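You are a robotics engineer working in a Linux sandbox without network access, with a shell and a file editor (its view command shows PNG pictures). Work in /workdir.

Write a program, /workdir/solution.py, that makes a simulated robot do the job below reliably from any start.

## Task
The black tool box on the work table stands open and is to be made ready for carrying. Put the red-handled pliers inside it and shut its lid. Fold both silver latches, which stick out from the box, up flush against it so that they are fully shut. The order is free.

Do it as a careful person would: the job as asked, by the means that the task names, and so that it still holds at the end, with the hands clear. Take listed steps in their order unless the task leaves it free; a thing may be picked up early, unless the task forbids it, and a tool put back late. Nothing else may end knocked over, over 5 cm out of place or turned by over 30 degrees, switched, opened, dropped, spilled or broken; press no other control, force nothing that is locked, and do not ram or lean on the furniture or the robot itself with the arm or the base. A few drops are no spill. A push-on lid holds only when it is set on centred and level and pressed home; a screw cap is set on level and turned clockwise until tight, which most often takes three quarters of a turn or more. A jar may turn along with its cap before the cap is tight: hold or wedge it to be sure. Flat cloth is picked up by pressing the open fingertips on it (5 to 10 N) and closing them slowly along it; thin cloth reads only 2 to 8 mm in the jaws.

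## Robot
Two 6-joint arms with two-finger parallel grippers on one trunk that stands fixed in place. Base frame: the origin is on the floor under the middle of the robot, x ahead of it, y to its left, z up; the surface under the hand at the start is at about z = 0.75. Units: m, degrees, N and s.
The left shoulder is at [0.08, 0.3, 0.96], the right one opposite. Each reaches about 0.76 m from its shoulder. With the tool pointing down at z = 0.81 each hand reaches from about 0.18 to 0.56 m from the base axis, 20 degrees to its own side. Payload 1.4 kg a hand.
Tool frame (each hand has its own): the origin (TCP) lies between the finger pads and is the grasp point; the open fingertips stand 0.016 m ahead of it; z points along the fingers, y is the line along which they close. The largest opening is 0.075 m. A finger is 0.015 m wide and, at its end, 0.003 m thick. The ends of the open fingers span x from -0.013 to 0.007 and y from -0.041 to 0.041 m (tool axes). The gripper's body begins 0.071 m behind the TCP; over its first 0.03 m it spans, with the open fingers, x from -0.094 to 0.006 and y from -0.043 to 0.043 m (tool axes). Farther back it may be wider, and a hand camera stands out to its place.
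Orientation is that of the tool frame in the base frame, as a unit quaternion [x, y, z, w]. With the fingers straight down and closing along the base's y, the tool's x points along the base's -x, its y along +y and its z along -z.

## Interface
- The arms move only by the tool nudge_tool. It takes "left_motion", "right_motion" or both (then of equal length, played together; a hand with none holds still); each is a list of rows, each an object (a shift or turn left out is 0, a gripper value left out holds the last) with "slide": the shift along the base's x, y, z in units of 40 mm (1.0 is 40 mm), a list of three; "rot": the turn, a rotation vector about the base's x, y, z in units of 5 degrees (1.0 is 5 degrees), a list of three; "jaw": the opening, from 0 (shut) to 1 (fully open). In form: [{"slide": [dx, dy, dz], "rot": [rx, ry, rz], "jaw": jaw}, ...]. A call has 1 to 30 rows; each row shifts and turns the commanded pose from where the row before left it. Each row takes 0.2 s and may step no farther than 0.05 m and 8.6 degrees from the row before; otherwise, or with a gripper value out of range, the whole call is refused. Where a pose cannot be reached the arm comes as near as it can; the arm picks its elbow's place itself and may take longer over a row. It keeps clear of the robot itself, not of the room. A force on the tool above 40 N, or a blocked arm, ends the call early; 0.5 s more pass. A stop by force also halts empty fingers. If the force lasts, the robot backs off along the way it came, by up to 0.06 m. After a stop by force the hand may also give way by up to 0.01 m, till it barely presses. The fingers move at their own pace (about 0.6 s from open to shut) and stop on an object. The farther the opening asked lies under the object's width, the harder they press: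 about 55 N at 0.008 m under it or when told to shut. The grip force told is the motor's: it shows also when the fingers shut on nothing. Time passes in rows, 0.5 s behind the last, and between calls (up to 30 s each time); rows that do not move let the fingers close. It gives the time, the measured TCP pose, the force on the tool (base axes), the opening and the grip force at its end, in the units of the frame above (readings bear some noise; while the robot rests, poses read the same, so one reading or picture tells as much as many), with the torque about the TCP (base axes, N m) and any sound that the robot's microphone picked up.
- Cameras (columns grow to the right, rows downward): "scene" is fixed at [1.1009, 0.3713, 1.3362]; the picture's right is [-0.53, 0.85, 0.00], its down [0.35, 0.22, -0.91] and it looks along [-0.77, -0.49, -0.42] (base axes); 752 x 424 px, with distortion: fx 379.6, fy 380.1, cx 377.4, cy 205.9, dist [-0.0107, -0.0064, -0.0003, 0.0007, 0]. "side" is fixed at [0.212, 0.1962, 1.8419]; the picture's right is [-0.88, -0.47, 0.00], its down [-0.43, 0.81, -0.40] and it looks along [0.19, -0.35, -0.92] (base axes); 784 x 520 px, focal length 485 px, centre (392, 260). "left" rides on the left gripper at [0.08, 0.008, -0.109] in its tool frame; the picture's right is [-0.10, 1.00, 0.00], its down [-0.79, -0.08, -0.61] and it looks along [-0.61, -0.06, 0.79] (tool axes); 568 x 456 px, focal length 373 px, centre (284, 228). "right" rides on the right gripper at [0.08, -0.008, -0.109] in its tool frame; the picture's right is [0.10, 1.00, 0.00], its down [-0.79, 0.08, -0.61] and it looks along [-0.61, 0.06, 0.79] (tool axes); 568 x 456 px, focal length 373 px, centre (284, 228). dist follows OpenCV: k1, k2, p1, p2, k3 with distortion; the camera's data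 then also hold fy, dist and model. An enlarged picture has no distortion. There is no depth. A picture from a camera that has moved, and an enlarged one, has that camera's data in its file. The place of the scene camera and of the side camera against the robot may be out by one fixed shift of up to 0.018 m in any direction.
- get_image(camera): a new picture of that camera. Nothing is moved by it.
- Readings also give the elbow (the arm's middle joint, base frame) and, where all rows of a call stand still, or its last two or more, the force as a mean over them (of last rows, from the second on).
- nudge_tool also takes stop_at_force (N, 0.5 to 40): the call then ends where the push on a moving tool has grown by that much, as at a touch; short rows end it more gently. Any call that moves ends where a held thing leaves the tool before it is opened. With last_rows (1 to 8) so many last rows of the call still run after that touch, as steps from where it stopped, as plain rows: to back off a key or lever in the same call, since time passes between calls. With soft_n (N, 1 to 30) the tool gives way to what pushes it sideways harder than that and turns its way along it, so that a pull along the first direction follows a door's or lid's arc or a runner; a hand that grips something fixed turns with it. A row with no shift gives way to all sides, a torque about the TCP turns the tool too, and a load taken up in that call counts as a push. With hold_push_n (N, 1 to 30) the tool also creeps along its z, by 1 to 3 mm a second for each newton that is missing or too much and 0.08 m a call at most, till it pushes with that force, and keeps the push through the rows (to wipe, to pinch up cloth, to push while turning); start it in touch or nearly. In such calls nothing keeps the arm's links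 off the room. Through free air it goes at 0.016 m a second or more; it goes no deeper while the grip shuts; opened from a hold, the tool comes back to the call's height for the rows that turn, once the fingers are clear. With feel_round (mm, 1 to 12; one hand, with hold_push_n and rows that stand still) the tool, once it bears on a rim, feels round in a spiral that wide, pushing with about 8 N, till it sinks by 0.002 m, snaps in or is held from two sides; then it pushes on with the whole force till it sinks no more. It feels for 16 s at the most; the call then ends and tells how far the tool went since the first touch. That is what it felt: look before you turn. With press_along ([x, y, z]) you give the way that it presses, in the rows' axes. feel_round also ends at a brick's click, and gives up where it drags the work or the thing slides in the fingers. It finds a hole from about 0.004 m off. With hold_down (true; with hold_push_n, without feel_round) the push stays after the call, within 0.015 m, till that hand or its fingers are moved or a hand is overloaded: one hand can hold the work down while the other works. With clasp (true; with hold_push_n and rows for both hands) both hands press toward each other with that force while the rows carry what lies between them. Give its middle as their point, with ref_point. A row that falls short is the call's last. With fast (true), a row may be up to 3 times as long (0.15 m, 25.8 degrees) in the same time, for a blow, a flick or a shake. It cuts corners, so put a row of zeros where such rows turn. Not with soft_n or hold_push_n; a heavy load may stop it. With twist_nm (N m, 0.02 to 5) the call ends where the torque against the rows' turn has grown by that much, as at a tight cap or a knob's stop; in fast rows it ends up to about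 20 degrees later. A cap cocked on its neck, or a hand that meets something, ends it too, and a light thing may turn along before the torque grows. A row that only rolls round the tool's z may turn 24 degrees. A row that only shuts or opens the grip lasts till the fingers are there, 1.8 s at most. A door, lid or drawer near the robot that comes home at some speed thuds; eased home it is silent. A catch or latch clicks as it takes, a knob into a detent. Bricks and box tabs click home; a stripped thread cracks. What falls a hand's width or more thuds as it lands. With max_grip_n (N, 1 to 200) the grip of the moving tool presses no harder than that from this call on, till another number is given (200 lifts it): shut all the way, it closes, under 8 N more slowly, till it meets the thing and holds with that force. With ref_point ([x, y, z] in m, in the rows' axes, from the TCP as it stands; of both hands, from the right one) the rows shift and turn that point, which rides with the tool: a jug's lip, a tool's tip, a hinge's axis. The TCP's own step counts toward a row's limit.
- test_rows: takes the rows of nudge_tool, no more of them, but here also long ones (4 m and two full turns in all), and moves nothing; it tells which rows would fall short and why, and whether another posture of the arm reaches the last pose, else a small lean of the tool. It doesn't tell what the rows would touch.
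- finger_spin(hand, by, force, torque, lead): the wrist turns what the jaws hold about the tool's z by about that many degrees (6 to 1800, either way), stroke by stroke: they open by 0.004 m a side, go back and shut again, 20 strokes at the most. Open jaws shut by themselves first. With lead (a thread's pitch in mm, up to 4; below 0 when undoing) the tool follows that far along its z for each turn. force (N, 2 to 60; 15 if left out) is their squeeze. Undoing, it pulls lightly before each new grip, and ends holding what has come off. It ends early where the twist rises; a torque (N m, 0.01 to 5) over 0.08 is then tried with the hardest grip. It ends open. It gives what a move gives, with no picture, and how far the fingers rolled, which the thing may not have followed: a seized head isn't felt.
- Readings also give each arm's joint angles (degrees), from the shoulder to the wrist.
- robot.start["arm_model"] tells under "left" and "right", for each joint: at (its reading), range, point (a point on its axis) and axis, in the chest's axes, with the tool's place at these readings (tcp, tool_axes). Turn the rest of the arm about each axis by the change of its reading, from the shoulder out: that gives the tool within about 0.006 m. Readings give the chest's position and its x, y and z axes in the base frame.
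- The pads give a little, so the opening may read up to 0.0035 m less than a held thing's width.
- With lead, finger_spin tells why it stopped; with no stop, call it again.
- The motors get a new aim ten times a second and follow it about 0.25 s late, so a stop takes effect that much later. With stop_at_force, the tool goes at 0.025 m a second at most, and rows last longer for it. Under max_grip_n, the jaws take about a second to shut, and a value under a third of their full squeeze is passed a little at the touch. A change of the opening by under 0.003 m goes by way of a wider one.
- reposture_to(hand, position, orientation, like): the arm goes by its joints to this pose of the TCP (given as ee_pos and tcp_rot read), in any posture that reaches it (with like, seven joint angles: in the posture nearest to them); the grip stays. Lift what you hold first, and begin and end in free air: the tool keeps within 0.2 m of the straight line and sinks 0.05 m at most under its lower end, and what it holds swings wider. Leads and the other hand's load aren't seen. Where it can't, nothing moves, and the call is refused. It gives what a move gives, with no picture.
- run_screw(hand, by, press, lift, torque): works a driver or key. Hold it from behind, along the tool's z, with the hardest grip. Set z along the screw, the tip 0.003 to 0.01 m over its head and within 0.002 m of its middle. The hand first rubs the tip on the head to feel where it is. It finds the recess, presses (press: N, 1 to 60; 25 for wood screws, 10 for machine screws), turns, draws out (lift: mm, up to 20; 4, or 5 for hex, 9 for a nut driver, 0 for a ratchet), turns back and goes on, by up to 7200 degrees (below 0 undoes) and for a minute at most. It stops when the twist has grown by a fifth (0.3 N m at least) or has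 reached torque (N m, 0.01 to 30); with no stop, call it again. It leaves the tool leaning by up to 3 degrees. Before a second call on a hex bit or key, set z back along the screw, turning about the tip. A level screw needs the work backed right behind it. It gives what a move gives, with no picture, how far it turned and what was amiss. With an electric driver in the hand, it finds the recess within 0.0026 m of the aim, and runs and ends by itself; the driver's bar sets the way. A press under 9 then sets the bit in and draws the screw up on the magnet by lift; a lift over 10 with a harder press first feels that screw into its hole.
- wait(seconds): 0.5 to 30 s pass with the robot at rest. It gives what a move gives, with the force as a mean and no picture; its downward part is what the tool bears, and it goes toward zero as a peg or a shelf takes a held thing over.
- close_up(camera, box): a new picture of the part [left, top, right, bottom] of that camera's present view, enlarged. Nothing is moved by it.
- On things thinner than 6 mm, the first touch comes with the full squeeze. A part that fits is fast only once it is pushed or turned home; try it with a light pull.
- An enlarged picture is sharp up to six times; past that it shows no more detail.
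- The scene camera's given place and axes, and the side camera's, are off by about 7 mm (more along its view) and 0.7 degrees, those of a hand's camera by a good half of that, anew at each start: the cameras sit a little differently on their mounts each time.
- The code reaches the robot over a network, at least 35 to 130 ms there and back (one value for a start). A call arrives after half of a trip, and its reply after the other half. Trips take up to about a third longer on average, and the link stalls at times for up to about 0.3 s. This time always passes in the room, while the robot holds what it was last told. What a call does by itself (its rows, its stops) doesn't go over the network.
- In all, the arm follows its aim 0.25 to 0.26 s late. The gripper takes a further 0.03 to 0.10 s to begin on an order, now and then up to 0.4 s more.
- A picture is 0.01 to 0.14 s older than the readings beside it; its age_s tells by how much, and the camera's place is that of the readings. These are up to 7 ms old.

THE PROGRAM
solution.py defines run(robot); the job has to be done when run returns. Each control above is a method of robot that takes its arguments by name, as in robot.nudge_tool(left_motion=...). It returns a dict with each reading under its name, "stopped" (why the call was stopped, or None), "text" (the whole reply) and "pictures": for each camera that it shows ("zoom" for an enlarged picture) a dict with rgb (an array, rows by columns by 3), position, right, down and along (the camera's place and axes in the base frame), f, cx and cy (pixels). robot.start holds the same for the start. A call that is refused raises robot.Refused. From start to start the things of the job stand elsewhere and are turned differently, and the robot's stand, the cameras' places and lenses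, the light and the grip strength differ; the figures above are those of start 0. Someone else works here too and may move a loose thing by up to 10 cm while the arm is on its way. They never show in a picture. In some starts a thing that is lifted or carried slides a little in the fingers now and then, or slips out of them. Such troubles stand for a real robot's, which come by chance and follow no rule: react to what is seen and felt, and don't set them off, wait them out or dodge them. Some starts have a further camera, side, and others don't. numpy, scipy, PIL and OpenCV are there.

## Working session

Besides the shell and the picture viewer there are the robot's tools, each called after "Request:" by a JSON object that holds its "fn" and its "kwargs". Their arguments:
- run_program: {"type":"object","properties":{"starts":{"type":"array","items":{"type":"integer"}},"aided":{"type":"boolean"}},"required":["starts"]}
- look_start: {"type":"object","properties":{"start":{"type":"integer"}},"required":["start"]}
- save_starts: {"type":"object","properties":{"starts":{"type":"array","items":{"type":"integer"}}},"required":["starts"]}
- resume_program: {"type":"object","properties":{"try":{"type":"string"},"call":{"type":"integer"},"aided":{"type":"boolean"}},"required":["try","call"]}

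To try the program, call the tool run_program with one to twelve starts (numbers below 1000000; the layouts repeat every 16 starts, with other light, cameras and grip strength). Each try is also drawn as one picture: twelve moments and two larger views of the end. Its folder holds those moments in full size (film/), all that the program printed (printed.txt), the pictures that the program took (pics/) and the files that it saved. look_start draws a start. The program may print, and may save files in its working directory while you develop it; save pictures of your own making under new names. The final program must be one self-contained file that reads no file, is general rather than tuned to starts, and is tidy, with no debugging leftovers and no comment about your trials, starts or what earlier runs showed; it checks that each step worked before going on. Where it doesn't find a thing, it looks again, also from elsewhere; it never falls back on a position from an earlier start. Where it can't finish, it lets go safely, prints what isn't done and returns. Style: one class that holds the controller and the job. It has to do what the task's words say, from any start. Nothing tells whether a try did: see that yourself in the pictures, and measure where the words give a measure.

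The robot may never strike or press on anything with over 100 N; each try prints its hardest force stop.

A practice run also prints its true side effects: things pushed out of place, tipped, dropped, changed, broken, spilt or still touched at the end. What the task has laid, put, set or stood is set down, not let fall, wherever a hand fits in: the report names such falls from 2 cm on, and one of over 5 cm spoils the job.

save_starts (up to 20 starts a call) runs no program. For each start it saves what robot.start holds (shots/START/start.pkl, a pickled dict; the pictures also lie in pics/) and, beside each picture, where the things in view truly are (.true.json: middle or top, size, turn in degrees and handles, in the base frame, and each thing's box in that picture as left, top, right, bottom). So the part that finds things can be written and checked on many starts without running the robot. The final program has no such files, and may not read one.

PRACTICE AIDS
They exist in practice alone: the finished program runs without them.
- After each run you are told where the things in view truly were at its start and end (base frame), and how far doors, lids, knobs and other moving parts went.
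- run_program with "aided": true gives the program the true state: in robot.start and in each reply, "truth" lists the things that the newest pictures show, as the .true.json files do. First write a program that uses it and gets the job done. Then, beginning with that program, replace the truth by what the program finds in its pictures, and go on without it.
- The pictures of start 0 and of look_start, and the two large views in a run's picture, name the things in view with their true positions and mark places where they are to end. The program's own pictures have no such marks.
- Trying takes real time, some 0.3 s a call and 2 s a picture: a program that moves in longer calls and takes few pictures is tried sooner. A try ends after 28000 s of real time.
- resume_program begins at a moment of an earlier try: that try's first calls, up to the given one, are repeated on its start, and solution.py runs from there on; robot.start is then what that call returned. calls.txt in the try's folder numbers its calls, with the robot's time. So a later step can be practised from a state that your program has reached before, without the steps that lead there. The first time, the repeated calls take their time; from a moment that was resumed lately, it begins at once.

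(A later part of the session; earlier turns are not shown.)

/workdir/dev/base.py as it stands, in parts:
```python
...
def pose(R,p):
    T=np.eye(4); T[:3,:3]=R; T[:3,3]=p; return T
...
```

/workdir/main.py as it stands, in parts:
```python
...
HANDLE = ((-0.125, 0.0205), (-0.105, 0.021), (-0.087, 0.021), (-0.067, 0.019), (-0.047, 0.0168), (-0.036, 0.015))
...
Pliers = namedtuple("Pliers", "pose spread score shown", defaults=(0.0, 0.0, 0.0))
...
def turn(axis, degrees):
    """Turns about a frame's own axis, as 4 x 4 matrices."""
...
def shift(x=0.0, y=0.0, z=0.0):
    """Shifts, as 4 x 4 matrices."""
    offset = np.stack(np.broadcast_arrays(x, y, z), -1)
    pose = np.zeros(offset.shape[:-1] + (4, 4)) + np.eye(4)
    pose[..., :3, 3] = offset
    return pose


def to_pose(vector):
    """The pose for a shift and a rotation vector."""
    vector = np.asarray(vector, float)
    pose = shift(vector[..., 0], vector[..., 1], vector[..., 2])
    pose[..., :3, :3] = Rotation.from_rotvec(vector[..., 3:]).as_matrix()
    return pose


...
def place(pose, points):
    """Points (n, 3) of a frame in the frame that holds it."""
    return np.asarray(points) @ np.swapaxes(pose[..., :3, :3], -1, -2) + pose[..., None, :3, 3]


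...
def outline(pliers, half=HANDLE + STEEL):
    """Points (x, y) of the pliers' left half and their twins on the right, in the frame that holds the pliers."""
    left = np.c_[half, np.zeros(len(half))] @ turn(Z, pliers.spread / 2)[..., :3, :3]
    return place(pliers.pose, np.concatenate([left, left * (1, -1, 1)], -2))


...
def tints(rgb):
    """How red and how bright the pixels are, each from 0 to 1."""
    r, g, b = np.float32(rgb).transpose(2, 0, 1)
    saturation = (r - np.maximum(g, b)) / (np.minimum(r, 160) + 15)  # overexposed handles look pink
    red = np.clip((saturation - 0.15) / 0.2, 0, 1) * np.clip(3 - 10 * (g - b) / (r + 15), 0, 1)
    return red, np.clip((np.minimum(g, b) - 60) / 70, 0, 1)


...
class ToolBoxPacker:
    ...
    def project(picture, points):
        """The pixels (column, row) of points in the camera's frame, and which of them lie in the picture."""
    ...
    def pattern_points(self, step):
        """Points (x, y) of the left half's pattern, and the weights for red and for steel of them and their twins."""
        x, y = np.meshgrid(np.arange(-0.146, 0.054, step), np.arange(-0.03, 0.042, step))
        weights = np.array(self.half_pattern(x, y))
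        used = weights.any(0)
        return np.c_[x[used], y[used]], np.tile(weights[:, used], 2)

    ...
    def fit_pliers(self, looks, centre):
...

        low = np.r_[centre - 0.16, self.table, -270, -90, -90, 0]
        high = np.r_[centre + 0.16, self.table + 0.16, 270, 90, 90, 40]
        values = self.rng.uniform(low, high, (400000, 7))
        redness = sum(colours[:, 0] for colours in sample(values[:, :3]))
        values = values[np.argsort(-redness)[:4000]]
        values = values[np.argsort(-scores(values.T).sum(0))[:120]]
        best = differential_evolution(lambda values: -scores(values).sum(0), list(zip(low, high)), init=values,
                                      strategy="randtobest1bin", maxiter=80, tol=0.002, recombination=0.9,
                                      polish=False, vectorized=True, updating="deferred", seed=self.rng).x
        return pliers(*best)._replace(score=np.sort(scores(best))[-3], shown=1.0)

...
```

```bash
cd /workdir; sed -n 1290,1650p main.py
```

```text
        in_hand = inv(self.tool(side)) @ self.pliers.pose
        load = Pliers(shift(y=-in_hand[Y, 3]) @ in_hand)
        lifting = grasping and self.plan_lifting(side, load)
        if not lifting:
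            self.tug(side)
            return None
        self.load[side], self.way_up = load, [shift(z=0.012) @ self.tool(side), *lifting[2]]
        self.move(side, self.way_up, pace=0.015)
        return side

    def seize(self, side, path, jaw):
        """Goes down the path and shuts the fingers on the pliers; returns their width.

        A look on the way centres the fingers. A look at the table, whose height is then felt,
        places them along the pliers, and tells whether it is the table that they have met.
        """
        self.travel(side, path[0], jaw)
        self.move(side, path[1], pace=0.02)
        if not self.sink(side, path[2]):
            self.note_obstacle(side)
        path = inv(self.pliers.pose) @ path
        self.follow_pliers(self.spot_pliers(self.take_picture(side), self.pliers), lengthwise=False)
        self.settle(side, self.pliers.pose @ path[2], most=0.012)
        if self.aloft(self.pliers):
            if self.sink(side, self.pliers.pose @ path[3]):
                self.move(side, self.pliers.pose @ path[4], pace=0.008)
                self.settle(side, self.pliers.pose @ path[4], within=0.003, most=0.015)
            return self.grip(side, 0.0)
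        for _ in range(3):
            if self.sink(side, self.pliers.pose @ path[3]):
                self.touch_down(side, self.pliers.pose @ path[3], 0.045, give=0.007)
            felt = self.pliers.pose[Z, 3] - self.miss(side, self.pliers.pose @ path[4])[Z]
            raised = felt - self.table - PLIERS_MIDDLE
            picture = self.take_picture(side)
            touched, below = (self.spot_pliers(picture, self.pliers, height) for height in (raised, 0.0))
            held_up = raised > 0.01 and below.score > touched.score
            self.follow_pliers(below if held_up else touched)
            along, across, _ = (inv(self.pliers.pose) @ self.tool(side) - path[4])[:3, 3]
            if held_up and (abs(across) < 0.008 or raised > 0.028):
                self.note_obstacle(side)
            if abs(along) < 0.009 and abs(across) < 0.01 and not held_up:
                return self.grip(side, 0.0)
            self.move(side, shift(z=0.025) @ self.tool(side), pace=0.01)
            self.settle(side, shift(z=0.015) @ self.pliers.pose @ path[3], within=0.001)
        raise RuntimeError("the fingers do not come down around the pliers")

    def follow_pliers(self, seen, lengthwise=True):
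        """Takes up where a look from right over the pliers has shown them, if that is near where they were."""
        change = inv(self.pliers.pose) @ seen.pose
        if not likely(seen):
            raise RuntimeError("the pliers are no longer where they were")
        if (abs(change[:2, 3]) > (0.045, 0.022)).any() or change[X, X] < 0.96 or seen.spread > self.pliers.spread + 12:
            self.pliers = seen
            raise RuntimeError("the pliers have moved")
        change[X, 3] *= lengthwise
        self.pliers = self.pliers._replace(pose=self.pliers.pose @ change)

    def note_obstacle(self, side):
        """Marks the thing that holds the hand up, on the side that the torque points to, and gives up this go."""
        torque = self.reading[side + "_ft_torque"]
        along, across = np.array([-torque[Y], torque[X], 0]) @ self.pliers.pose[:3, :2]
        if abs(across) > 0.5 * abs(along):
            heading, distance = 90 * np.sign(across), self.jaw[side] / 2 + 0.008
        else:
            heading, distance = 180 * (along < 0), 0.05
        x, y = (inv(self.pliers.pose) @ self.tool(side))[:2, 3]
        self.obstacles.append(self.pliers.pose @ shift(x, y, -PLIERS_MIDDLE) @ turn(Z, heading)
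                              @ shift(distance + OBSTACLE[X], 0, OBSTACLE[Z]))
        raise RuntimeError("something lies too close beside the pliers")

    def room_to_grasp(self, poses):
        """For poses of the pliers: the clearance of the best straight lift, less where the joints run out."""
        pitch, flip = grid(PITCHES[1:-1], (0, 180))
        holds = shift(PLIERS_BALANCE, 0, (0, 0.06, 0.12)) @ turn(Z, flip) @ self.hold(pitch)
        gaps = []
        for side in SIDES:
            joints, room = self.inverse(side, poses[:, None, None] @ holds)
            gap = self.clearance(side, joints, OPEN, self.solids(), ("table",), Pliers(inv(holds[:, :1])), parked=True)
            gaps.append(np.minimum(gap, room / 250))
        return np.min(gaps, -1).max((0, 2))

    def tug(self, side):
        """Slides and turns the pinched pliers, by no more than is of use, to where there is room to grasp them."""
        tool, share = self.tool(side), np.linspace(0, 1, 7)
        x, y, angle = grid(*[np.linspace(-0.08, 0.08, 9)] * 2, np.linspace(-40, 40, 5))
        slides = about(tool, shift(x * share, y * share) @ turn(Z, angle * share))
        joints, room = self.inverse(side, slides @ tool)
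        gaps = self.clearance(side, joints, PINCH, self.solids(), ("table",), moved(self.pliers, inv(tool)))
        squeeze = np.maximum(np.minimum(gaps[:, 0], 0.012) - gaps.min(1), 0) + np.maximum(3 - room[:, 1:].min(1), 0)
        effort = (0.25 * np.hypot(x, y) + 0.0002 * abs(angle))[:, 0]
        ends = slides[:, -1] @ self.laid_flat(self.pliers).pose
        gain = np.minimum(self.room_to_grasp(ends), 0.04 if self.obstacles else 0.022)
        for slide in slides[np.argmax(gain - effort - 5 * squeeze), 1:]:
            self.move(side, shift(z=0.003) @ slide @ tool, pace=0.008)
            if norm(self.reading[side + "_force"][:Z]) > BUMP:
                break
        self.pliers = moved(self.pliers, self.tool(side) @ inv(tool))
        self.release(side)
        self.back_off(side)

    def holds(self, side):
        """Whether the hand still has the pliers; if not, it is noted where they have left it."""
        if self.load[side] is not None and self.reading[side + "_grip_width"] < 0.008:
            self.pliers, self.load[side] = moved(self.load[side], self.tool(side)), None
        return self.load[side] is not None

    def set_down(self, side):
        """Carries the pliers over the box, lowers them till they rest on its floor and lets go."""
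        self.find_box()
        plan = self.plan_setting_down(side, self.load[side])
        if not plan:
            raise RuntimeError("there is no way to set the pliers down in the box")
        path, box = plan[2], self.box
        self.travel(side, path[0], pace=0.025)
        if not self.observe(self.take_picture(side)):
            self.find_box()
        if not self.holds(side) or norm((self.box - box)[:3, 3]) > 0.025:
            raise RuntimeError("the pliers have slipped or the box has moved")
        path = self.box @ inv(box) @ path
        self.settle(side, path[0], within=0.004)
        self.move(side, path[1:-1], pace=0.012)
        self.let_go(side, path[-2])
        self.move(side, path[-3::-1], pace=0.02)

    def let_go(self, side, pose):
        """Lowers the pliers from the pose till they bear on what is under them, and opens the fingers a little."""
        self.touch_down(side, pose, 0.075, give=0.018)
        self.pliers, self.load[side] = self.laid_flat(moved(self.load[side], self.tool(side))), None
        self.release(side)

    def stow_pliers(self):
        """One go at the pliers; True once they are seen to lie in the box."""
        side = next((side for side in SIDES if self.holds(side)), None)
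        if side is None:
            self.find_pliers()
            if self.in_box(self.pliers):
                return True
            side = self.pick_up()
        if side:
            self.set_down(side)
        return False

    # ------------------------------------------------------------------ shutting the lid

    def lid_stages(self, angles):
        """The angles of all parts while the lid goes through these."""
        return np.where(np.arange(4) == LID, np.array(angles)[:, None], self.angles)

    def plan_lowering(self, angle, sides):
        """The best way to take the lid's edge between the open fingers and lower it: (merit, side, path) or None."""
        spots = np.array([(-0.055, LENGTH, -90), (-0.075, LENGTH, -90)]
                         + [(-DEPTH, y, 0) for y in (0.165, 0.055, -0.055, -0.165)]
                         + [(-0.075, -LENGTH, 90), (-0.055, -LENGTH, 90)])
        share, half = np.r_[0, np.linspace(0, 1, 11), 1, 1], (LID_TOP - HINGE[Z]) / 2
        overlap = np.interp(angle * (1 - share), (0, 20, WIDE_OPEN[LID]), (0.028, 0.04, 0.045))
        before, after = np.r_[overlap[0] + 0.033, np.zeros(13)], np.r_[np.zeros(12), 0.04, 0.075]

        def build(spot, first_skew, last_skew, first_dip, last_dip, flip):
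            x, y, facing = np.moveaxis(spots[spot.astype(int)], -1, 0)
            skew, dip = first_skew + share * (last_skew - first_skew), first_dip + share * (last_dip - first_dip)
            slope = np.radians(dip)
            deep = overlap + OPEN / 2 * abs(np.sin(slope))
            under = -half * np.cos(slope)
            over = np.maximum(np.tan(slope), 0) * (deep + half * np.sin(slope)) - under
            centre = np.where(share < 0.85, (under + over) / 2, under + OPEN / 2)
            angles = angle + share * (np.degrees(0.009 / (HINGE[X] - x)) - angle)
            paths = (self.box @ self.part_pose(LID, angles) @ shift(x, y, HINGE[Z] + half) @ turn(Z, facing + skew)
                     @ shift(-after) @ turn(Y, 90 + dip) @ shift(-centre, 0, deep - before)
                     @ turn(Z, 90 * np.sign(flip)) @ FINGERTIP)
            cost = 0.006 * (abs(first_skew) + abs(last_skew)) + 0.015 * (abs(first_dip) + last_dip) + 5 * (x + DEPTH)
            return paths, cost

        bounds = ((0, len(spots) - 0.01), (-35, 35), (-35, 35), (-25, 15), (0, 20), (-1, 1))
        touch = [()] + [("lid", "lid side")] * 9 + [("lid", "lid side", "body")] * 4
        return self.search(build, bounds, sides, touch=touch, angles=self.lid_stages(angle + share * (3 - angle)))

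    def plan_drawing(self, angle):
        """The best way to pinch a side wall of the lid and draw it to the other hand: (merit, side, path) or None."""
        share = np.r_[0, np.linspace(0, 1, 6), 1]
        angles = angle + share * (HANDOVER - angle)

        def build(end, x, first_dip, last_dip, flip):
            paths = (self.box @ self.part_pose(LID, angles) @ shift(x, np.sign(end) * (LENGTH - WALL / 2), HINGE[Z])
                     @ turn(Y, first_dip + share * (last_dip - first_dip))
                     @ shift(z=np.r_[-0.025, np.full(6, 0.026), -0.04]) @ turn(Z, 180 * (flip > 0)) @ FINGERTIP)
            return paths, 0.01 * abs(first_dip) + 0.015 * abs(last_dip - first_dip) + 8 * (x + DEPTH)

        bounds = ((-1, 1), (-0.075, -0.01), (-30, 30), (-30, 40), (-1, 1))
        sides = [side for side in SIDES if self.plan_lowering(HANDOVER, [other(side)])]
        return self.search(build, bounds, sides, PINCH, ("lid side",), self.lid_stages(angles))

    def aim_at_box(self, side, path):
        """Looks at the box from near the path's start and moves the path by what that has shown."""
        box = self.box
        self.park(other(side))
        self.sight_box(side, path[0])
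        change = inv(box) @ self.box
        if norm(change[:3, 3]) > 0.025 or change[X, X] < 0.997:
            raise RuntimeError("the box is not where it was")
        return self.box @ inv(box) @ path

    def shut_lid(self):
        """One go at the lid; True once it is seen to be shut."""
        angle = self.angles[LID]
        if angle < 2.5:
            return True
        lowering = self.plan_lowering(angle, self.free_hands)
        awkward = not (lowering and lowering[0] > 1.5 or self.drawn) and angle > HANDOVER + 15
        drawing = self.plan_drawing(angle) if awkward else None
        if not (lowering or drawing):
            self.check_part(self.free_hands[0], LID)
            if abs(self.angles[LID] - angle) < 3:
                raise RuntimeError("no hand can get at the lid")
            return False
        _, side, path = drawing or lowering
        path = self.aim_at_box(side, path)
        if abs(self.angles[LID] - angle) < 3:
            self.travel(side, path[0], PINCH if drawing else OPEN)
            self.settle(side, path[0])
            self.move(side, path[1], pace=0.012)
            (self.draw_lid if drawing else self.lower_lid)(side, path)
        return False

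    def draw_lid(self, side, path):
        """Pinches the lid's wall, lightly so that it can pivot between the pads, draws it over and keeps holding it."""
        if self.grip(side, 0.0, force=12) < WALL / 2:
            raise RuntimeError("the lid's wall was not caught")
        self.move(side, path[2:-1], pace=0.008)
        self.drawn[side], self.angles[LID] = path, HANDOVER
        self.box_may_have_slid(0.004)
        self.find_box(lid_moved=True)

    def leave_lid(self, side, put_back=False):
        """Lets go of the drawn lid: where it is, or after putting it back where it stood open."""
        path = self.drawn.pop(side)
        if put_back and self.reading[side + "_grip_width"] > WALL / 2:
            path = path[::-1]
            self.move(side, path[2:-1], pace=0.008)
            self.angles[LID] = WIDE_OPEN[LID]
        self.grip(side, PINCH)
        self.move(side, path[-1], pace=0.012)
        self.back_off(side)
        self.park(side)

    def lower_lid(self, side, path):
        """Lowers the lid, whose edge is between the open fingers, and slides them out from under it."""
        if self.drawn:
            self.leave_lid(other(side))
        self.trim[side] = np.zeros(3)
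        self.move(side, path[2:8], pace=0.012)
        self.move(side, path[8:-2], pace=0.006)
        self.angles[LID] = 0.0
        self.move(side, path[-2:], pace=0.004)
        self.box_may_have_slid(0.004)
        self.find_box(lid_moved=True)
        self.check_part(side, LID)

    def check_part(self, side, part):
        """Measures how far the lid or a latch stands open, with that hand's camera and the fixed ones."""
        self.back_off(side)
        pictures = [self.sight_box(side)] + [self.take_picture(camera) for camera in self.fixed_cameras]
        self.angles[part] = self.measure_lid(pictures) if part == LID else self.scan_angles(part, pictures)

    # ------------------------------------------------------------------ folding the latches

    def plan_folding(self, part):
        """The best hand and way for the shut fingers to get under a latch and wipe it up."""
        x, z = np.transpose(LATCH_TRACK)
        track = self.box @ shift(x, LATCH_PIVOTS[part - LEFT_LATCH][Y], z)

        def build(heading, tilt, roll):
            cost = 0.012 * abs(heading) + 0.025 * abs(tilt - 72) + 0.012 * abs(abs(roll) - 90)
            return track @ leaning(heading, tilt) @ turn(Z, roll) @ FINGERTIP, cost

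        plan = self.search(build, ((-60, 60), (48, 85), (-125, 125)), jaw=0.0, touch=(PART_NAMES[part],))
        if not plan:
            raise RuntimeError(f"no hand can get at the {PART_NAMES[part]}")
        return plan[1:]

    def fold_latch(self, part):
        """One go at a latch, pushed on till it clicks; True once it is seen to be shut."""
        side, path = self.plan_folding(part)
        path = self.aim_at_box(side, path)
        self.travel(side, path[0], 0.0)
        self.move(side, path[1], pace=0.02)
        self.settle(side, path[1])
        pushes = [shift(*(depth * self.box[:3, X])) @ path[-3] for depth in np.linspace(0.004, 0.032, 8)]
        for leg in (path[2:-2], *pushes):
            self.move(side, leg, pace=0.008)
            clicked = "click" in self.reading["text"]
            if clicked:
                break
        self.angles[part] = 0.0
        self.move(side, path[-1], pace=0.015)
        self.box_may_have_slid(0.003)
        self.check_part(side, part)
        if self.angles[part] < (20 if clicked else 6):
            self.angles[part] = 0.0
        return self.angles[part] == 0

    # ------------------------------------------------------------------ the job

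    def get_ready(self):
        for side in SIDES:
            if self.tool(side)[Z, 3] < TABLE + 0.18:
                self.move(side, shift(-0.06, 0, 0.09) @ self.tool(side))
            self.park(side)
        self.find_box()
        return True

    def draw_back(self, put_down=False):
        """Takes the hands clear. Held pliers stay in the hand, or else are put down where they came from."""
        for side in [*self.free_hands, *self.drawn]:
            try:
                if side in self.drawn:
                    self.leave_lid(side, put_back=True)
                if not self.holds(side) and self.jaw[side] == 0:
                    self.release(side)
                self.back_off(side)
                if self.holds(side) and put_down:
                    self.travel(side, self.way_up[-1], pace=0.025)
                    self.move(side, self.way_up[::-1], pace=0.015)
                    self.let_go(side, self.way_up[0])
                    self.back_off(side)
                if not self.holds(side):
                    self.park(side)
            except RuntimeError as trouble:
                print(f"While drawing back: {trouble}.")

    def achieve(self, step, *arguments):
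        """Repeats a step till it has worked; after a mishap the hands draw clear and the box is looked at anew."""
        mishap = False
        for _ in range(14):
            try:
                if mishap and self.box_found:
                    self.draw_back()
                    self.box_may_have_slid(0.005)
                    self.find_box(lid_moved=True)
                mishap = False
                if step(*arguments):
                    return True
            except RuntimeError as trouble:
                print(f"Trying again: {trouble}.")
                mishap = True
        return False

    def run(self):
        stowed = self.achieve(self.get_ready) and self.achieve(self.stow_pliers)
        shut = stowed and self.achieve(self.shut_lid)
        done = {"the pliers are not in the box": stowed, "the lid is not shut": shut}
        for part in (RIGHT_LATCH, LEFT_LATCH):
            done[f"the {PART_NAMES[part]} is not shut"] = shut and self.achieve(self.fold_latch, part)
        self.draw_back(put_down=True)
        if all(done.values()):
            print("Done: the pliers are in the box, and its lid and both latches are shut.")
        else:
            print("Not done: " + "; ".join(lack for lack, met in done.items() if not met) + ".")


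def run(robot):
    ToolBoxPacker(robot).run()
```

```bash
cd /workdir/dev; cat t54.py; echo ------; cat mkres2.py; echo -----; cat b50.py; echo ----; cat ed.py; echo ----; cat rp.py; echo; cat log.py | head -80; cat ../mk.sh
```

```text
import re,glob
from rp import *
np.set_printoptions(suppress=True,precision=3,linewidth=170)
def sets(run):
    for f in sorted(glob.glob(f'/workdir/runs/{run:03d}_start*')):
        d=pickle.load(open(f+'/shots.pkl','rb'));cur=None
        for l in open(f+'/log.txt'):
            if 'triangulate_pliers' in l: cur=[]
            m=re.search(r'picture #(\d+)',l)
            if m and cur is not None: cur.append(int(m[1]))
            if 'fit3d' in l and cur:
                looks=[]
                for k in cur:
                    j,p,t=restore(d,k);j2=restore(d,min(k+1,len(d[1])-1))[0]
                    looks.append((p,inv(j2.box)@j2.camera_pose(p)))
                yield f[-6:]+f':{cur[0]}',j2,[(p,j2.box@c) for p,c in looks],t
                cur=None
if __name__=='__main__':
    import importlib
    fit=importlib.import_module(sys.argv[1]).fit if sys.argv[1]!='main' else ToolBoxPacker.fit_pliers
    for run in map(int,sys.argv[2:]):
      for name,j,looks,t in sets(run):
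        tp=t['pliers'];off=j.box[:3,3]-t['floor']['top'];out=''
        for rep in range(2):
            t0=time.time();m=fit(j,looks,np.array(tp['centre'][:2])+j.rng.normal(size=2)*0.03)
            e=place(m.pose,[(-0.047,0,0)])[0]-off-tp['centre']
            out+=f" | {m.score:.2f} err {np.round(e*1000).astype(int)} tilt {np.degrees(np.arccos(abs(m.pose[2,2]))):.0f} hd {np.degrees(np.arctan2(m.pose[1,0],m.pose[0,0])):.0f} sp {m.spread:.0f} {time.time()-t0:.0f}s"
        print(name,looks[0][0]['name'][0],f"true tilt {tp['tilt']} yaw {tp['yaw']}",out,flush=True)
------
# python mkres2.py START body.py [noside] -> dev solution that takes the saved start and runs body(j) from a resumed moment
import sys,pickle,base64,zlib,numpy as np
start=pickle.load(open(f'/workdir/shots/{sys.argv[1]}/start.pkl','rb'))
start['pictures']={k:{**v,'rgb':np.zeros_like(v['rgb'])} for k,v in start['pictures'].items() if not(k=='side' and len(sys.argv)>3)}
blob=base64.b64encode(zlib.compress(pickle.dumps(start))).decode()
s=open('/workdir/main.py').read()+open('/workdir/dev/log.py').read().replace('@NOSIDE@','False')+'\n'+open(sys.argv[2]).read()+f'''
import base64,zlib
class Shim:
    def __init__(s,r,start): s.r=r;s.start=start
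    def __getattr__(s,n): return getattr(s.r,n)
def run(robot):
    start=pickle.loads(zlib.decompress(base64.b64decode({blob!r})))
    j=Dev(Shim(robot,start))
    j.reading=robot.start if 'left_ee_pos' in robot.start else j.reading
    j.aim={{s:j.read_pose(s) for s in SIDES}}
    try: body(j)
    except Exception: L(traceback.format_exc()); print(traceback.format_exc()[-600:])
    pickle.dump((start, j.shots), open('shots.pkl', 'wb'))
'''
open('/workdir/solution.py','w').write(s)
-----
def body(j):
    j.jaw['left']=0.0
    j.load['left']=Pliers(inv(shift(PLIERS_BALANCE)@j.hold(0)))
    j.find_box()
    j.draw_back()
    j.run()
----
import re
def method(s,name,new):
    """replace method `name` (with decorators) by text new"""
    m=re.search(r'(    @\w+\n)*    def '+name+r'\(.*?(?=\n    @|\n    def |\n    # ---|\n\ndef )',s,re.S)
    assert m,name
    return s[:m.start()]+(new.strip('\n')+'\n' if new else '')+s[m.end()+(0 if new else 1):]
def rep(s,a,b):
    assert s.count(a)==1,(s.count(a),a)
    return s.replace(a,b)
def load(): return open('/workdir/main.py').read()
def save(s): open('/workdir/main.py','w').write(s)
----
import sys,pickle,time,numpy as np,cv2
sys.path.insert(0,'/workdir')
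from main import *
from off import draw
class R:
    Refused=KeyError
    def __init__(s,start): s.start=start
def shots(run):
    import glob
    return pickle.load(open(glob.glob(f'/workdir/runs/{int(str(run).split(":")[0]):03d}_start'+(str(run).split(":")+['*'])[1])[0]+'/shots.pkl','rb'))
def restore(data,k):
    cam,p,png,keep,truth=pickle.loads(data[1][k]);j=ToolBoxPacker(R(data[0]))
    C=j.covariance
    for a,v in keep.items(): setattr(j,a,v)
    if len(j.state)==7:
        j.state=np.vstack([j.state,np.zeros(6)]);C=np.eye(48)*1e-8;C[:42,:42]=j.covariance;j.covariance=C
    j.pliers=j.pliers and Pliers(*j.pliers);j.load={k:v and Pliers(*v) for k,v in j.load.items()}
    p['rgb']=cv2.imdecode(png,1)
    p['light']=cv2.GaussianBlur(np.log(p['rgb'].astype(np.float32).mean(2)+12),(0,0),0.7)
    return j,p,truth
def montage(ims,cols,out):
    H=max(i.shape[0] for i in ims);W=max(i.shape[1] for i in ims);o=[]
    for i in ims:
        c=np.zeros((H,W,3),np.uint8);c[:i.shape[0],:i.shape[1]]=i;o.append(c)
    while len(o)%cols:o.append(o[0]*0)
    cv2.imwrite(out,np.vstack([np.hstack(o[k:k+cols]) for k in range(0,len(o),cols)]),[cv2.IMWRITE_JPEG_QUALITY,88])
if __name__=='__main__':
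    d=shots(sys.argv[1]);ims=[]
    for k in map(int,sys.argv[3:]):
        j,p,t=restore(d,k)
        im=draw(j,p,inv(j.camera_pose(p))@j.box,j.angles) if j.box_found else p['rgb'][:,:,::-1].copy()
        if 'b' in sys.argv[2]:
            P=np.array([(0.17,y,z) for y in np.arange(-.44,.44,.01) for z in(0.8,0.87)])
            u,ok=j.project(p,place(inv(j.camera_pose(p)),P))
            for a in u[ok]: cv2.circle(im,(int(a[0]),int(a[1])),1,(255,0,255),-1)
        cv2.putText(im,f"#{k} {p['name']}",(4,16),0,0.5,(0,255,255),1);ims.append(im)
    montage(ims,int(sys.argv[2][0]),'/workdir/v/a.jpg')



# ---- development logging
import pickle, time, traceback
NO_SIDE = @NOSIDE@
_log = open('log.txt', 'w')
def L(*a): print(*a, file=_log, flush=True)
np.set_printoptions(suppress=True, precision=3, linewidth=200)
class Dev(ToolBoxPacker):
    shots = []; depth = 0; truth = {}
    def note(self, r):
        for x in r.get('truth', []): self.truth[x['name'] if 'top' not in x else 'floor'] = x
    def tr(self):
        t = self.truth
        if not all(k in t for k in ('tool box', 'tool box lid', 'left catch', 'right catch')): return ''
        return f"lid {t['tool box lid']['now']} L {t['left catch']['now']} R {t['right catch']['now']} box {t['tool box']['centre']} pl {t.get('pliers',{}).get('centre')} {t.get('pliers',{}).get('yaw')} tilt {t.get('pliers',{}).get('tilt')}"
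    def play(self, side, rows, **o):
        aim = self.aim[side]
        try: super().play(side, rows, **o)
        finally:
            r = self.reading; self.note(r); d = to_vector(inv(shift(*aim[:3, 3])) @ self.read_pose(side) @ inv(inv(shift(*aim[:3, 3])) @ aim))
            tip = (inv(self.box) @ self.tool(side) @ inv(FINGERTIP))[:3, 3]
            extra = [l for l in r['text'].split('\n') if 'heard' in l or 'reach' in l]
            L('  ' * self.depth + f"{side[0]} t{r['time_s']} n{len(rows)} tip {tip} err {np.round(d[:3]*1000)} {np.round(np.degrees(d[3:]),1)} trim {np.round(self.trim[side]*1000)} F {r[side+'_force']} T {r[side+'_ft_torque']} w {r[side+'_grip_width']}", r['stopped'] or '', extra or '', '|', self.tr())
    def take_picture(self, camera):
        p = super().take_picture(camera)
        keep = {k: getattr(self, k) for k in ('state', 'covariance', 'angles', 'box_found', 'pliers', 'load', 'jaw', 'last_look', 'obstacles')}
        keep['pliers'] = self.pliers and tuple(self.pliers); keep['load'] = {k: v and tuple(v) for k, v in self.load.items()}
        keep['reading'] = {k: v for k, v in self.reading.items() if k != 'pictures'}
        self.shots.append(pickle.dumps((camera, {k: v for k, v in p.items() if k not in ('rgb', 'light')}, cv2.imencode('.png', p['rgb'])[1], keep, self.truth)))
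        L('  ' * self.depth + f'picture #{len(self.shots)-1} {camera}')
        return p
    def fuse(self, picture, fit, limit=np.inf):
        ok = super().fuse(picture, fit, limit)
        if not ok: L('  ' * self.depth + 'SURPRISE ' + picture['name'])
        return ok
    def observe(self, picture, anywhere=False, lids=()):
        f = super().observe(picture, anywhere, lids)
        L('  ' * self.depth + f"observe {picture['name']} {anywhere}", f and f"q {f['fitted'].sum()/f['expected'].sum():.2f} n {f['expected'].round()} ang {f['angles'].round(1)}", 'box', self.state[0, :3], np.degrees(self.state[0, 3:]).round(1), (np.degrees(self.joint_errors(picture['name'])).round(1).tolist(), (self.shoulder_error(picture['name']) * 1000).round().tolist()) if picture['name'] in SIDES else '')
        return f
    def spot_pliers(self, picture, near=None, raised=0.0):
        m = super().spot_pliers(picture, near, raised)
        L('  ' * self.depth + f"spot {picture['name']} score {m.score:.2f} shown {m.shown:.2f} at {middle(m)} {np.degrees(np.arctan2(m.pose[1,0],m.pose[0,0])):.1f} spread {m.spread:.0f} raised {raised:.3f}")
        return m
    def fit_pliers(self, looks, centre):
        m = super().fit_pliers(looks, centre)
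        L('  ' * self.depth + f"fit3d score {m.score:.2f} at {place(m.pose, [(-0.047, 0, 0)])[0]} x {m.pose[:3, X]} z {m.pose[:3, Z]} spread {m.spread:.0f} eyes {[c[:3, 3].round(2).tolist() for _, c in looks]} truth {self.truth.get('pliers')}")
        return m
    def measure_lid(self, pictures):
        m = super().measure_lid(pictures)
        L('  ' * self.depth + f"lidangle {m}")
        return m
    def scan_angles(self, part, pictures):
        m = super().scan_angles(part, pictures)
        L('  ' * self.depth + f"angle {PART_NAMES[part]} {m}")
        return m
    def search(self, *a, **k):
        p = super().search(*a, **k)
        L('  ' * self.depth + 'search', p and (round(float(p[0]), 2), p[1], np.degrees(self.inverse(p[1], p[2][[0, -1]])[0]).round().tolist()))
        return p
def _wrap(name):
    inner = getattr(ToolBoxPacker, name)
    def outer(self, *a, **k):
        L('  ' * self.depth + name, [x for x in a if isinstance(x, (str, int))]); self.depth += 1
        try: return inner(self, *a, **k)
        except RuntimeError as e: L('  ' * self.depth + '!!', e); raise
        finally: self.depth -= 1
    setattr(Dev, name, outer)
for _n in 'restate_aim sink note_obstacle travel back_off settle touch_down find_box sight_box find_pliers triangulate_pliers inspect_pliers pick_up seize tug plan_lifting aim_at_box set_down let_go stow_pliers shut_lid draw_lid leave_lid lower_lid fold_latch check_part draw_back'.split():
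    if hasattr(ToolBoxPacker, _n): _wrap(_n)
def run(robot):
    if NO_SIDE: robot.start['pictures'].pop('side', None)
    j = Dev(robot); j.note(robot.start)
    try: j.run()
    except Exception: L(traceback.format_exc()); print(traceback.format_exc()[-600:])
    pickle.dump(({k: v for k, v in robot.start.items()}, j.shots), open('shots.pkl', 'wb'))
    print('t', j.reading['time_s'], 'cpu', round(time.process_time()))
#!/bin/bash
# mk.sh [True|False|expr]  -> dev solution
cd /workdir; (cat main.py; sed "s/@NOSIDE@/${1:-False}/" dev/log.py) > solution.py; python -m pyflakes main.py 2>/dev/null; python -c "import ast;ast.parse(open('solution.py').read())"
```

```bash
cd /workdir/dev; export OMP_NUM_THREADS=1 OPENBLAS_NUM_THREADS=1; timeout 500 python t54.py main 38
```

```text
707077:4 r true tilt 66 yaw 11.0  | 0.59 err [-2  9  7] tilt 64 hd 3 sp 3 3s | 0.61 err [-2  9  6] tilt 63 hd 4 sp 4 3s
707077:10 l true tilt 66 yaw 11.0  | 0.55 err [-1 10  5] tilt 61 hd 2 sp 3 3s | 0.57 err [-2  9  5] tilt 62 hd -4 sp 3 3s
707077:18 r true tilt 63 yaw -6.0  | 0.63 err [0 7 7] tilt 59 hd -3 sp 0 3s | 0.61 err [-2  6  7] tilt 60 hd -3 sp 0 3s
707077:24 l true tilt 63 yaw -6.0  | 0.59 err [-2  9  9] tilt 60 hd -8 sp 0 3s | 0.53 err [3 4 5] tilt 56 hd -9 sp 2 3s
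707077:32 r true tilt 62 yaw -2.0  | 0.59 err [2 8 4] tilt 56 hd 1 sp 0 3s | 0.57 err [3 9 4] tilt 56 hd 2 sp 0 3s
707077:50 r true tilt 62 yaw -2.0  | 0.33 err [ 0 22  8] tilt 55 hd -28 sp 39 2s | 0.65 err [1 7 4] tilt 57 hd 1 sp 0 2s
707077:56 l true tilt 62 yaw -2.0  | 0.30 err [10 20  6] tilt 59 hd -47 sp 40 2s | 0.28 err [13 21  5] tilt 65 hd -45 sp 38 2s
707077:69 r true tilt 62 yaw -2.0  | 0.69 err [-3  5  8] tilt 61 hd -1 sp 0 3s | 0.68 err [-3  5  7] tilt 60 hd -2 sp 0 3s
707077:75 l true tilt 62 yaw -2.0  | 0.31 err [-43  17 -34] tilt 13 hd 159 sp 0 2s | 0.35 err [-43  15 -40] tilt 26 hd 162 sp 0 3s
707077:83 r true tilt 67 yaw 3.0  | 0.62 err [1 8 6] tilt 62 hd 6 sp 1 3s | 0.62 err [1 7 8] tilt 64 hd 3 sp 0 3s
707077:89 l true tilt 67 yaw 3.0  | 0.52 err [-1  8  7] tilt 63 hd 0 sp 1 3s | 0.52 err [-1  8  6] tilt 63 hd -0 sp 0 3s
707077:97 r true tilt 67 yaw -12.0  | 0.30 err [-5 21 15] tilt 64 hd -37 sp 40 2s | 0.47 err [-1  5 12] tilt 66 hd -13 sp 0 2s
707077:103 l true tilt 67 yaw -12.0  | 0.49 err [5 6 7] tilt 63 hd -13 sp 1 3s | 0.59 err [1 8 7] tilt 63 hd -13 sp 0 2s
707077:111 r true tilt 65 yaw -11.0  | 0.56 err [-2  6  9] tilt 62 hd -9 sp 0 3s | 0.56 err [-1  6  7] tilt 62 hd -8 sp 0 3s
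707077:117 l true tilt 65 yaw -11.0  | 0.56 err [0 9 8] tilt 60 hd -8 sp 0 3s | 0.31 err [-36  18 -44] tilt 24 hd 161 sp 1 3s
707077:125 r true tilt 65 yaw -11.0  | 0.63 err [-1  6  7] tilt 62 hd -8 sp 0 2s | 0.62 err [-1  6  7] tilt 62 hd -8 sp 0 2s
707077:131 l true tilt 65 yaw -11.0  | 0.44 err [ 21  -8 -23] tilt 40 hd -25 sp 1 2s | 0.33 err [12 18  6] tilt 60 hd -52 sp 36 2s
707077:144 r true tilt 65 yaw -11.0  | 0.68 err [-2  6  8] tilt 63 hd -10 sp 0 2s | 0.67 err [-1  6  8] tilt 62 hd -9 sp 0 2s
707077:150 l true tilt 65 yaw -11.0  | 0.31 err [-7 -9  8] tilt 58 hd 21 sp 39 2s | 0.45 err [-2 12 10] tilt 64 hd -8 sp 1 2s
707077:158 r true tilt 65 yaw -11.0  | 0.64 err [-1  6  7] tilt 61 hd -8 sp 0 2s | 0.33 err [-4 21 14] tilt 63 hd -38 sp 39 2s
707077:164 l true tilt 65 yaw -11.0  | 0.57 err [-1  7  7] tilt 62 hd -11 sp 0 2s | 0.31 err [13 21  7] tilt 61 hd -46 sp 36 2s
707077:172 r true tilt 64 yaw -18.0  | 0.60 err [-3  6  9] tilt 62 hd -16 sp 0 2s | 0.59 err [5 8 4] tilt 54 hd -12 sp 0 3s
707077:178 l true tilt 64 yaw -18.0  | 0.32 err [-8 -9  8] tilt 55 hd 14 sp 38 3s | 0.26 err [-56  -7 -38] tilt 19 hd 128 sp 19 2s
707077:193 r true tilt 64 yaw -18.0  | 0.68 err [-3  6 10] tilt 62 hd -16 sp 0 2s | 0.68 err [-2  6  9] tilt 62 hd -16 sp 0 2s
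707077:199 l true tilt 64 yaw -18.0  | 0.30 err [ -3 -29  13] tilt 57 hd 4 sp 13 2s | 0.54 err [-5 10 12] tilt 61 hd -15 sp 0 2s
707077:207 r true tilt 64 yaw -18.0  | 0.62 err [-2  7 10] tilt 61 hd -16 sp 0 2s | 0.33 err [ 5 17  8] tilt 57 hd -37 sp 27 2s
707077:213 l true tilt 64 yaw -18.0  | 0.51 err [ 0  6 10] tilt 61 hd -18 sp 0 2s | 0.52 err [1 7 8] tilt 57 hd -16 sp 1 2s
```

```bash
cd /workdir/dev; cat > f1.py <<'E'
import sys,os; sys.path.insert(0,'/workdir')
from main import *
def fit(self, looks, centre):
        half, weights = self.pattern_points(0.004)
        maps = [cv2.GaussianBlur(np.dstack(tints(picture["rgb"])), (0, 0),
                                 0.002 * picture["f"] / norm(camera[:3, 3] - (*centre, self.table)))
                for picture, camera in looks]

        def pliers(x, y, z, heading, pitch, roll, spread):
            handle = shift(x, y, z) @ turn(Z, heading) @ turn(Y, pitch) @ turn(X, roll)
            return Pliers(handle @ shift(*np.negative(HANDLE[2])) @ turn(Z, spread / 2), spread)

        def sample(points):
            for (picture, camera), image in zip(looks, maps):
                pixels, framed = self.project(picture, place(inv(camera), points))
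                u, v = np.moveaxis(np.rint(pixels * framed[..., None]).astype(int), -1, 0)
                yield image[v, u] * framed[..., None]

        def scores(values):
            points = outline(pliers(*values), half)
            sums = [(colours * weights.T).sum((-1, -2)) for colours in sample(points)]
            return sums / np.maximum(weights, 0).sum() - 20 * np.maximum(self.table - points[..., Z].min(-1), 0)

        low = np.r_[centre - 0.16, self.table, -270, -90, -90, 0]
        high = np.r_[centre + 0.16, self.table + 0.16, 270, 90, 90, 40]
        values = self.rng.uniform(low, high, (400000, 7))
        values = values[np.argsort(-sum(colours[:, 0] for colours in sample(values[:, :3])))[:200]]
        values = np.c_[np.repeat(values[:, :3], 100, 0), self.rng.uniform(low[3:], high[3:], (20000, 4))]
        redness = sum(colours[..., 0].sum(1) for colours in sample(outline(pliers(*values.T), HANDLE)))
        values = values[np.argsort(-redness)[:1000]]
        values = values[np.argsort(-scores(values.T).sum(0))[:120]]
        best = differential_evolution(lambda values: -scores(values).sum(0), list(zip(low, high)), init=values,
                                      strategy="randtobest1bin", maxiter=80, tol=0.002, recombination=0.9,
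                                      polish=False, vectorized=True, updating="deferred", seed=self.rng).x
        return pliers(*best)._replace(score=np.sort(scores(best))[-3], shown=1.0)
E
export OMP_NUM_THREADS=1 OPENBLAS_NUM_THREADS=1; timeout 500 python t54.py f1 38
```

```text
707077:4 r true tilt 66 yaw 11.0  | 0.62 err [-2  9  6] tilt 63 hd 3 sp 4 1s | 0.62 err [-2  9  6] tilt 63 hd 3 sp 4 1s
707077:10 l true tilt 66 yaw 11.0  | 0.55 err [-1 10  5] tilt 61 hd 1 sp 4 1s | 0.56 err [-1 10  5] tilt 62 hd 1 sp 4 1s
707077:18 r true tilt 63 yaw -6.0  | 0.61 err [0 7 5] tilt 58 hd -2 sp 0 1s | 0.62 err [1 7 5] tilt 57 hd -2 sp 0 1s
707077:24 l true tilt 63 yaw -6.0  | 0.60 err [-2  9  8] tilt 61 hd -7 sp 0 2s | 0.60 err [-2  8  7] tilt 60 hd -7 sp 0 1s
707077:32 r true tilt 62 yaw -2.0  | 0.13 err [-49  -8 -29] tilt 37 hd -159 sp 0 2s | 0.09 err [-33 -14  18] tilt 72 hd -111 sp 0 2s
707077:50 r true tilt 62 yaw -2.0  | 0.65 err [-1  7  6] tilt 58 hd 1 sp 0 2s | 0.64 err [-1  7  6] tilt 58 hd 1 sp 0 2s
707077:56 l true tilt 62 yaw -2.0  | 0.60 err [-3  7  7] tilt 59 hd -3 sp 0 2s | 0.34 err [-43  13 -40] tilt 22 hd 166 sp 0 2s
707077:69 r true tilt 62 yaw -2.0  | 0.69 err [-3  6  8] tilt 60 hd -0 sp 0 1s | 0.68 err [-3  5  8] tilt 60 hd -1 sp 0 1s
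707077:75 l true tilt 62 yaw -2.0  | 0.60 err [-4  8  8] tilt 60 hd -3 sp 0 1s | 0.58 err [-3  7  7] tilt 59 hd -3 sp 0 1s
707077:83 r true tilt 67 yaw 3.0  | 0.61 err [1 8 8] tilt 64 hd 5 sp 0 1s | 0.61 err [1 8 8] tilt 64 hd 5 sp 1 1s
707077:89 l true tilt 67 yaw 3.0  | 0.29 err [ -4 -35  15] tilt 66 hd 34 sp 25 1s | 0.30 err [ -4 -34  15] tilt 65 hd 33 sp 23 1s
707077:97 r true tilt 67 yaw -12.0  | 0.27 err [ 10 -41   6] tilt 66 hd 47 sp 34 1s | 0.27 err [ 10 -41   6] tilt 66 hd 48 sp 36 1s
707077:103 l true tilt 67 yaw -12.0  | 0.61 err [1 8 7] tilt 64 hd -12 sp 0 1s | 0.61 err [1 8 7] tilt 64 hd -12 sp 0 1s
707077:111 r true tilt 65 yaw -11.0  | 0.50 err [-15   0  21] tilt 84 hd -91 sp 1 1s | 0.51 err [-15   1  20] tilt 84 hd -95 sp 2 1s
707077:117 l true tilt 65 yaw -11.0  | 0.32 err [-37  18 -44] tilt 21 hd 161 sp 0 1s | 0.33 err [-13 -32  15] tilt 65 hd 15 sp 26 1s
707077:125 r true tilt 65 yaw -11.0  | 0.62 err [0 6 8] tilt 62 hd -9 sp 0 1s | 0.64 err [-1  7  8] tilt 62 hd -9 sp 0 1s
707077:131 l true tilt 65 yaw -11.0  | 0.62 err [-3  8  8] tilt 63 hd -10 sp 0 1s | 0.60 err [-2  8  9] tilt 63 hd -9 sp 0 1s
707077:144 r true tilt 65 yaw -11.0  | 0.68 err [-2  6  8] tilt 63 hd -10 sp 0 1s | 0.68 err [-2  7  8] tilt 63 hd -9 sp 0 1s
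707077:150 l true tilt 65 yaw -11.0  | 0.53 err [-1  8  7] tilt 62 hd -13 sp 0 1s | 0.26 err [-37  26 -29] tilt 44 hd 148 sp 2 1s
707077:158 r true tilt 65 yaw -11.0  | 0.62 err [-2  5  8] tilt 63 hd -9 sp 0 1s | 0.62 err [-2  5  8] tilt 63 hd -9 sp 0 1s
707077:164 l true tilt 65 yaw -11.0  | 0.57 err [-1  7  7] tilt 62 hd -11 sp 0 1s | 0.57 err [-1  8  8] tilt 62 hd -9 sp 0 1s
707077:172 r true tilt 64 yaw -18.0  | 0.60 err [-3  6  9] tilt 62 hd -16 sp 0 1s | 0.60 err [-3  6  9] tilt 61 hd -16 sp 0 1s
707077:178 l true tilt 64 yaw -18.0  | 0.51 err [-4  9  9] tilt 61 hd -18 sp 0 1s | 0.52 err [-3  9  9] tilt 61 hd -16 sp 0 2s
707077:193 r true tilt 64 yaw -18.0  | 0.68 err [-2  6 10] tilt 62 hd -15 sp 0 2s | 0.54 err [-14   2  22] tilt 90 hd -75 sp 0 1s
707077:199 l true tilt 64 yaw -18.0  | 0.28 err [-15 -34  18] tilt 61 hd 12 sp 29 1s | 0.55 err [-2  9  9] tilt 62 hd -16 sp 0 1s
707077:207 r true tilt 64 yaw -18.0  | 0.62 err [-3  7  9] tilt 62 hd -16 sp 0 1s | 0.61 err [-3  7  9] tilt 62 hd -17 sp 0 1s
707077:213 l true tilt 64 yaw -18.0  | 0.29 err [-14  12  19] tilt 90 hd 104 sp 0 1s | 0.32 err [-39  20 -42] tilt 21 hd 162 sp 0 1s
```

```bash
cd /workdir/dev; cat > f2.py <<'E'
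import sys,os; sys.path.insert(0,'/workdir')
from main import *
def fit(self, looks, centre):
        half, weights = self.pattern_points(0.004)
        maps = [cv2.GaussianBlur(np.dstack(tints(picture["rgb"])), (0, 0),
                                 0.002 * picture["f"] / norm(camera[:3, 3] - (*centre, self.table)))
                for picture, camera in looks]

        def pliers(handle, spread):
            return Pliers(handle @ shift(*np.negative(HANDLE[2])) @ turn(Z, spread / 2), spread)

        def sample(points):
            for (picture, camera), image in zip(looks, maps):
                pixels, framed = self.project(picture, place(inv(camera), points))
                u, v = np.moveaxis(np.rint(pixels * framed[..., None]).astype(int), -1, 0)
                yield image[v, u] * framed[..., None]

        def scores(handle, spread):
            points = outline(pliers(handle, spread), half)
            sums = [(colours * weights.T).sum((-1, -2)) for colours in sample(points)]
            return sums / np.maximum(weights, 0).sum() - 20 * np.maximum(self.table - points[..., Z].min(-1), 0)

        spots = self.rng.uniform((-0.16, -0.16, 0), 0.16, (400000, 3)) + (*centre, self.table)
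        spots = spots[np.argsort(-sum(colours[:, 0] for colours in sample(spots)))[:300]]
        handles = shift(*spots.T)
        handles[:, :3, :3] = Rotation.random(len(spots), self.rng).as_matrix()
        spreads = np.zeros(len(spots))
        for scale in 0.87 ** np.arange(24):
            changes = scale * self.rng.normal(size=(24, len(spreads), 7)) * (0.02, 0.008, 0.008, 1.5, 0.7, 0.7, 15)
            changes *= self.rng.random(changes.shape) < 0.5
            changes[0] = 0
            handles = handles @ to_pose(changes[..., :6].reshape(-1, 6)).reshape(24, -1, 4, 4)
            spreads = np.clip(spreads + changes[..., 6], 0, 40)
            totals = scores(handles, spreads).sum(0)
            kept = np.argsort(-totals.max(0))[:int(0.75 * len(totals[0])) + 2]
            fittest = totals.argmax(0)[kept], kept
            handles, spreads = handles[fittest], spreads[fittest]
        best = pliers(handles[0], spreads[0])
        return best._replace(pose=best.pose @ turn(X, 180 * (best.pose[Z, Z] < 0)),
                             score=np.sort(scores(handles[0], spreads[0]))[-3], shown=1.0)
E
export OMP_NUM_THREADS=1 OPENBLAS_NUM_THREADS=1; timeout 570 python t54.py f2 38
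```

```text
707077:4 r true tilt 66 yaw 11.0  | 0.61 err [-2  9  6] tilt 64 hd 3 sp 4 5s | 0.62 err [-1 10  5] tilt 62 hd 4 sp 4 5s
707077:10 l true tilt 66 yaw 11.0  | 0.56 err [ 0 10  6] tilt 61 hd 1 sp 3 5s | 0.56 err [ 0 10  6] tilt 62 hd 2 sp 3 5s
707077:18 r true tilt 63 yaw -6.0  | 0.61 err [-1  6  7] tilt 59 hd -3 sp 0 5s | 0.60 err [1 7 5] tilt 57 hd -1 sp 0 6s
707077:24 l true tilt 63 yaw -6.0  | 0.59 err [-2  8  8] tilt 60 hd -8 sp 0 6s | 0.60 err [-2  9  8] tilt 61 hd -6 sp 0 6s
707077:32 r true tilt 62 yaw -2.0  | 0.54 err [2 9 3] tilt 55 hd 4 sp 0 6s | 0.57 err [3 9 3] tilt 55 hd 3 sp 0 6s
707077:50 r true tilt 62 yaw -2.0  | 0.65 err [0 7 5] tilt 57 hd 1 sp 0 6s | 0.65 err [-1  7  6] tilt 58 hd 1 sp 0 6s
707077:56 l true tilt 62 yaw -2.0  | 0.60 err [-3  7  8] tilt 60 hd -2 sp 0 6s | 0.60 err [-3  7  8] tilt 60 hd -3 sp 0 5s
707077:69 r true tilt 62 yaw -2.0  | 0.68 err [-4  5  8] tilt 61 hd -1 sp 0 5s | 0.69 err [-2  5  6] tilt 59 hd -0 sp 0 5s
707077:75 l true tilt 62 yaw -2.0  | 0.59 err [-5  8  8] tilt 60 hd -3 sp 0 5s | 0.59 err [-4  8  8] tilt 60 hd -4 sp 0 5s
707077:83 r true tilt 67 yaw 3.0  | 0.60 err [1 8 7] tilt 63 hd 5 sp 0 5s | 0.62 err [1 8 8] tilt 65 hd 5 sp 1 5s
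707077:89 l true tilt 67 yaw 3.0  | 0.53 err [-1  8  7] tilt 64 hd 1 sp 0 5s | 0.53 err [-1  8  7] tilt 64 hd -1 sp 0 5s
707077:97 r true tilt 67 yaw -12.0  | 0.59 err [0 6 8] tilt 65 hd -10 sp 0 5s | 0.60 err [0 6 8] tilt 64 hd -8 sp 0 5s
707077:103 l true tilt 67 yaw -12.0  | 0.59 err [1 8 7] tilt 63 hd -12 sp 0 5s | 0.60 err [1 9 7] tilt 64 hd -11 sp 0 5s
707077:111 r true tilt 65 yaw -11.0  | 0.57 err [-1  6  8] tilt 62 hd -8 sp 0 5s | 0.56 err [-1  6  8] tilt 62 hd -9 sp 0 5s
707077:117 l true tilt 65 yaw -11.0  | 0.59 err [-1  8  8] tilt 62 hd -11 sp 0 5s | 0.60 err [-1  8  7] tilt 62 hd -10 sp 0 5s
707077:125 r true tilt 65 yaw -11.0  | 0.62 err [-1  6  8] tilt 63 hd -9 sp 0 5s | 0.63 err [0 6 6] tilt 60 hd -8 sp 0 5s
707077:131 l true tilt 65 yaw -11.0  | 0.62 err [-3  8  9] tilt 63 hd -10 sp 0 5s | 0.62 err [-3  8  9] tilt 63 hd -11 sp 0 5s
707077:144 r true tilt 65 yaw -11.0  | 0.67 err [-3  6  9] tilt 63 hd -10 sp 0 6s | 0.68 err [-2  6  8] tilt 62 hd -10 sp 0 6s
707077:150 l true tilt 65 yaw -11.0  | 0.51 err [-1  9  8] tilt 62 hd -11 sp 0 6s | 0.52 err [-2  9  8] tilt 63 hd -12 sp 0 5s
707077:158 r true tilt 65 yaw -11.0  | 0.62 err [-2  6  8] tilt 63 hd -9 sp 0 5s | 0.62 err [-2  5  8] tilt 62 hd -9 sp 0 5s
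707077:164 l true tilt 65 yaw -11.0  | 0.56 err [-1  7  8] tilt 62 hd -12 sp 0 5s | 0.58 err [-1  7  8] tilt 63 hd -12 sp 0 5s
707077:172 r true tilt 64 yaw -18.0  | 0.59 err [-3  6 10] tilt 62 hd -16 sp 0 5s | 0.60 err [-3  6 10] tilt 62 hd -16 sp 0 5s
707077:178 l true tilt 64 yaw -18.0  | 0.51 err [-2  8  9] tilt 62 hd -15 sp 0 5s | 0.52 err [-2  9  9] tilt 61 hd -16 sp 0 5s
707077:193 r true tilt 64 yaw -18.0  | 0.68 err [-2  6 10] tilt 62 hd -15 sp 0 5s | 0.67 err [-2  6  9] tilt 62 hd -16 sp 0 5s
707077:199 l true tilt 64 yaw -18.0  | 0.55 err [-2  8 10] tilt 62 hd -17 sp 0 5s | 0.55 err [-3  9  9] tilt 61 hd -16 sp 0 5s
707077:207 r true tilt 64 yaw -18.0  | 0.61 err [-3  7 10] tilt 62 hd -17 sp 0 5s | 0.62 err [-2  6 10] tilt 61 hd -17 sp 0 5s
707077:213 l true tilt 64 yaw -18.0  | 0.57 err [1 6 6] tilt 58 hd -18 sp 0 5s | 0.57 err [1 6 6] tilt 58 hd -19 sp 0 5s
```

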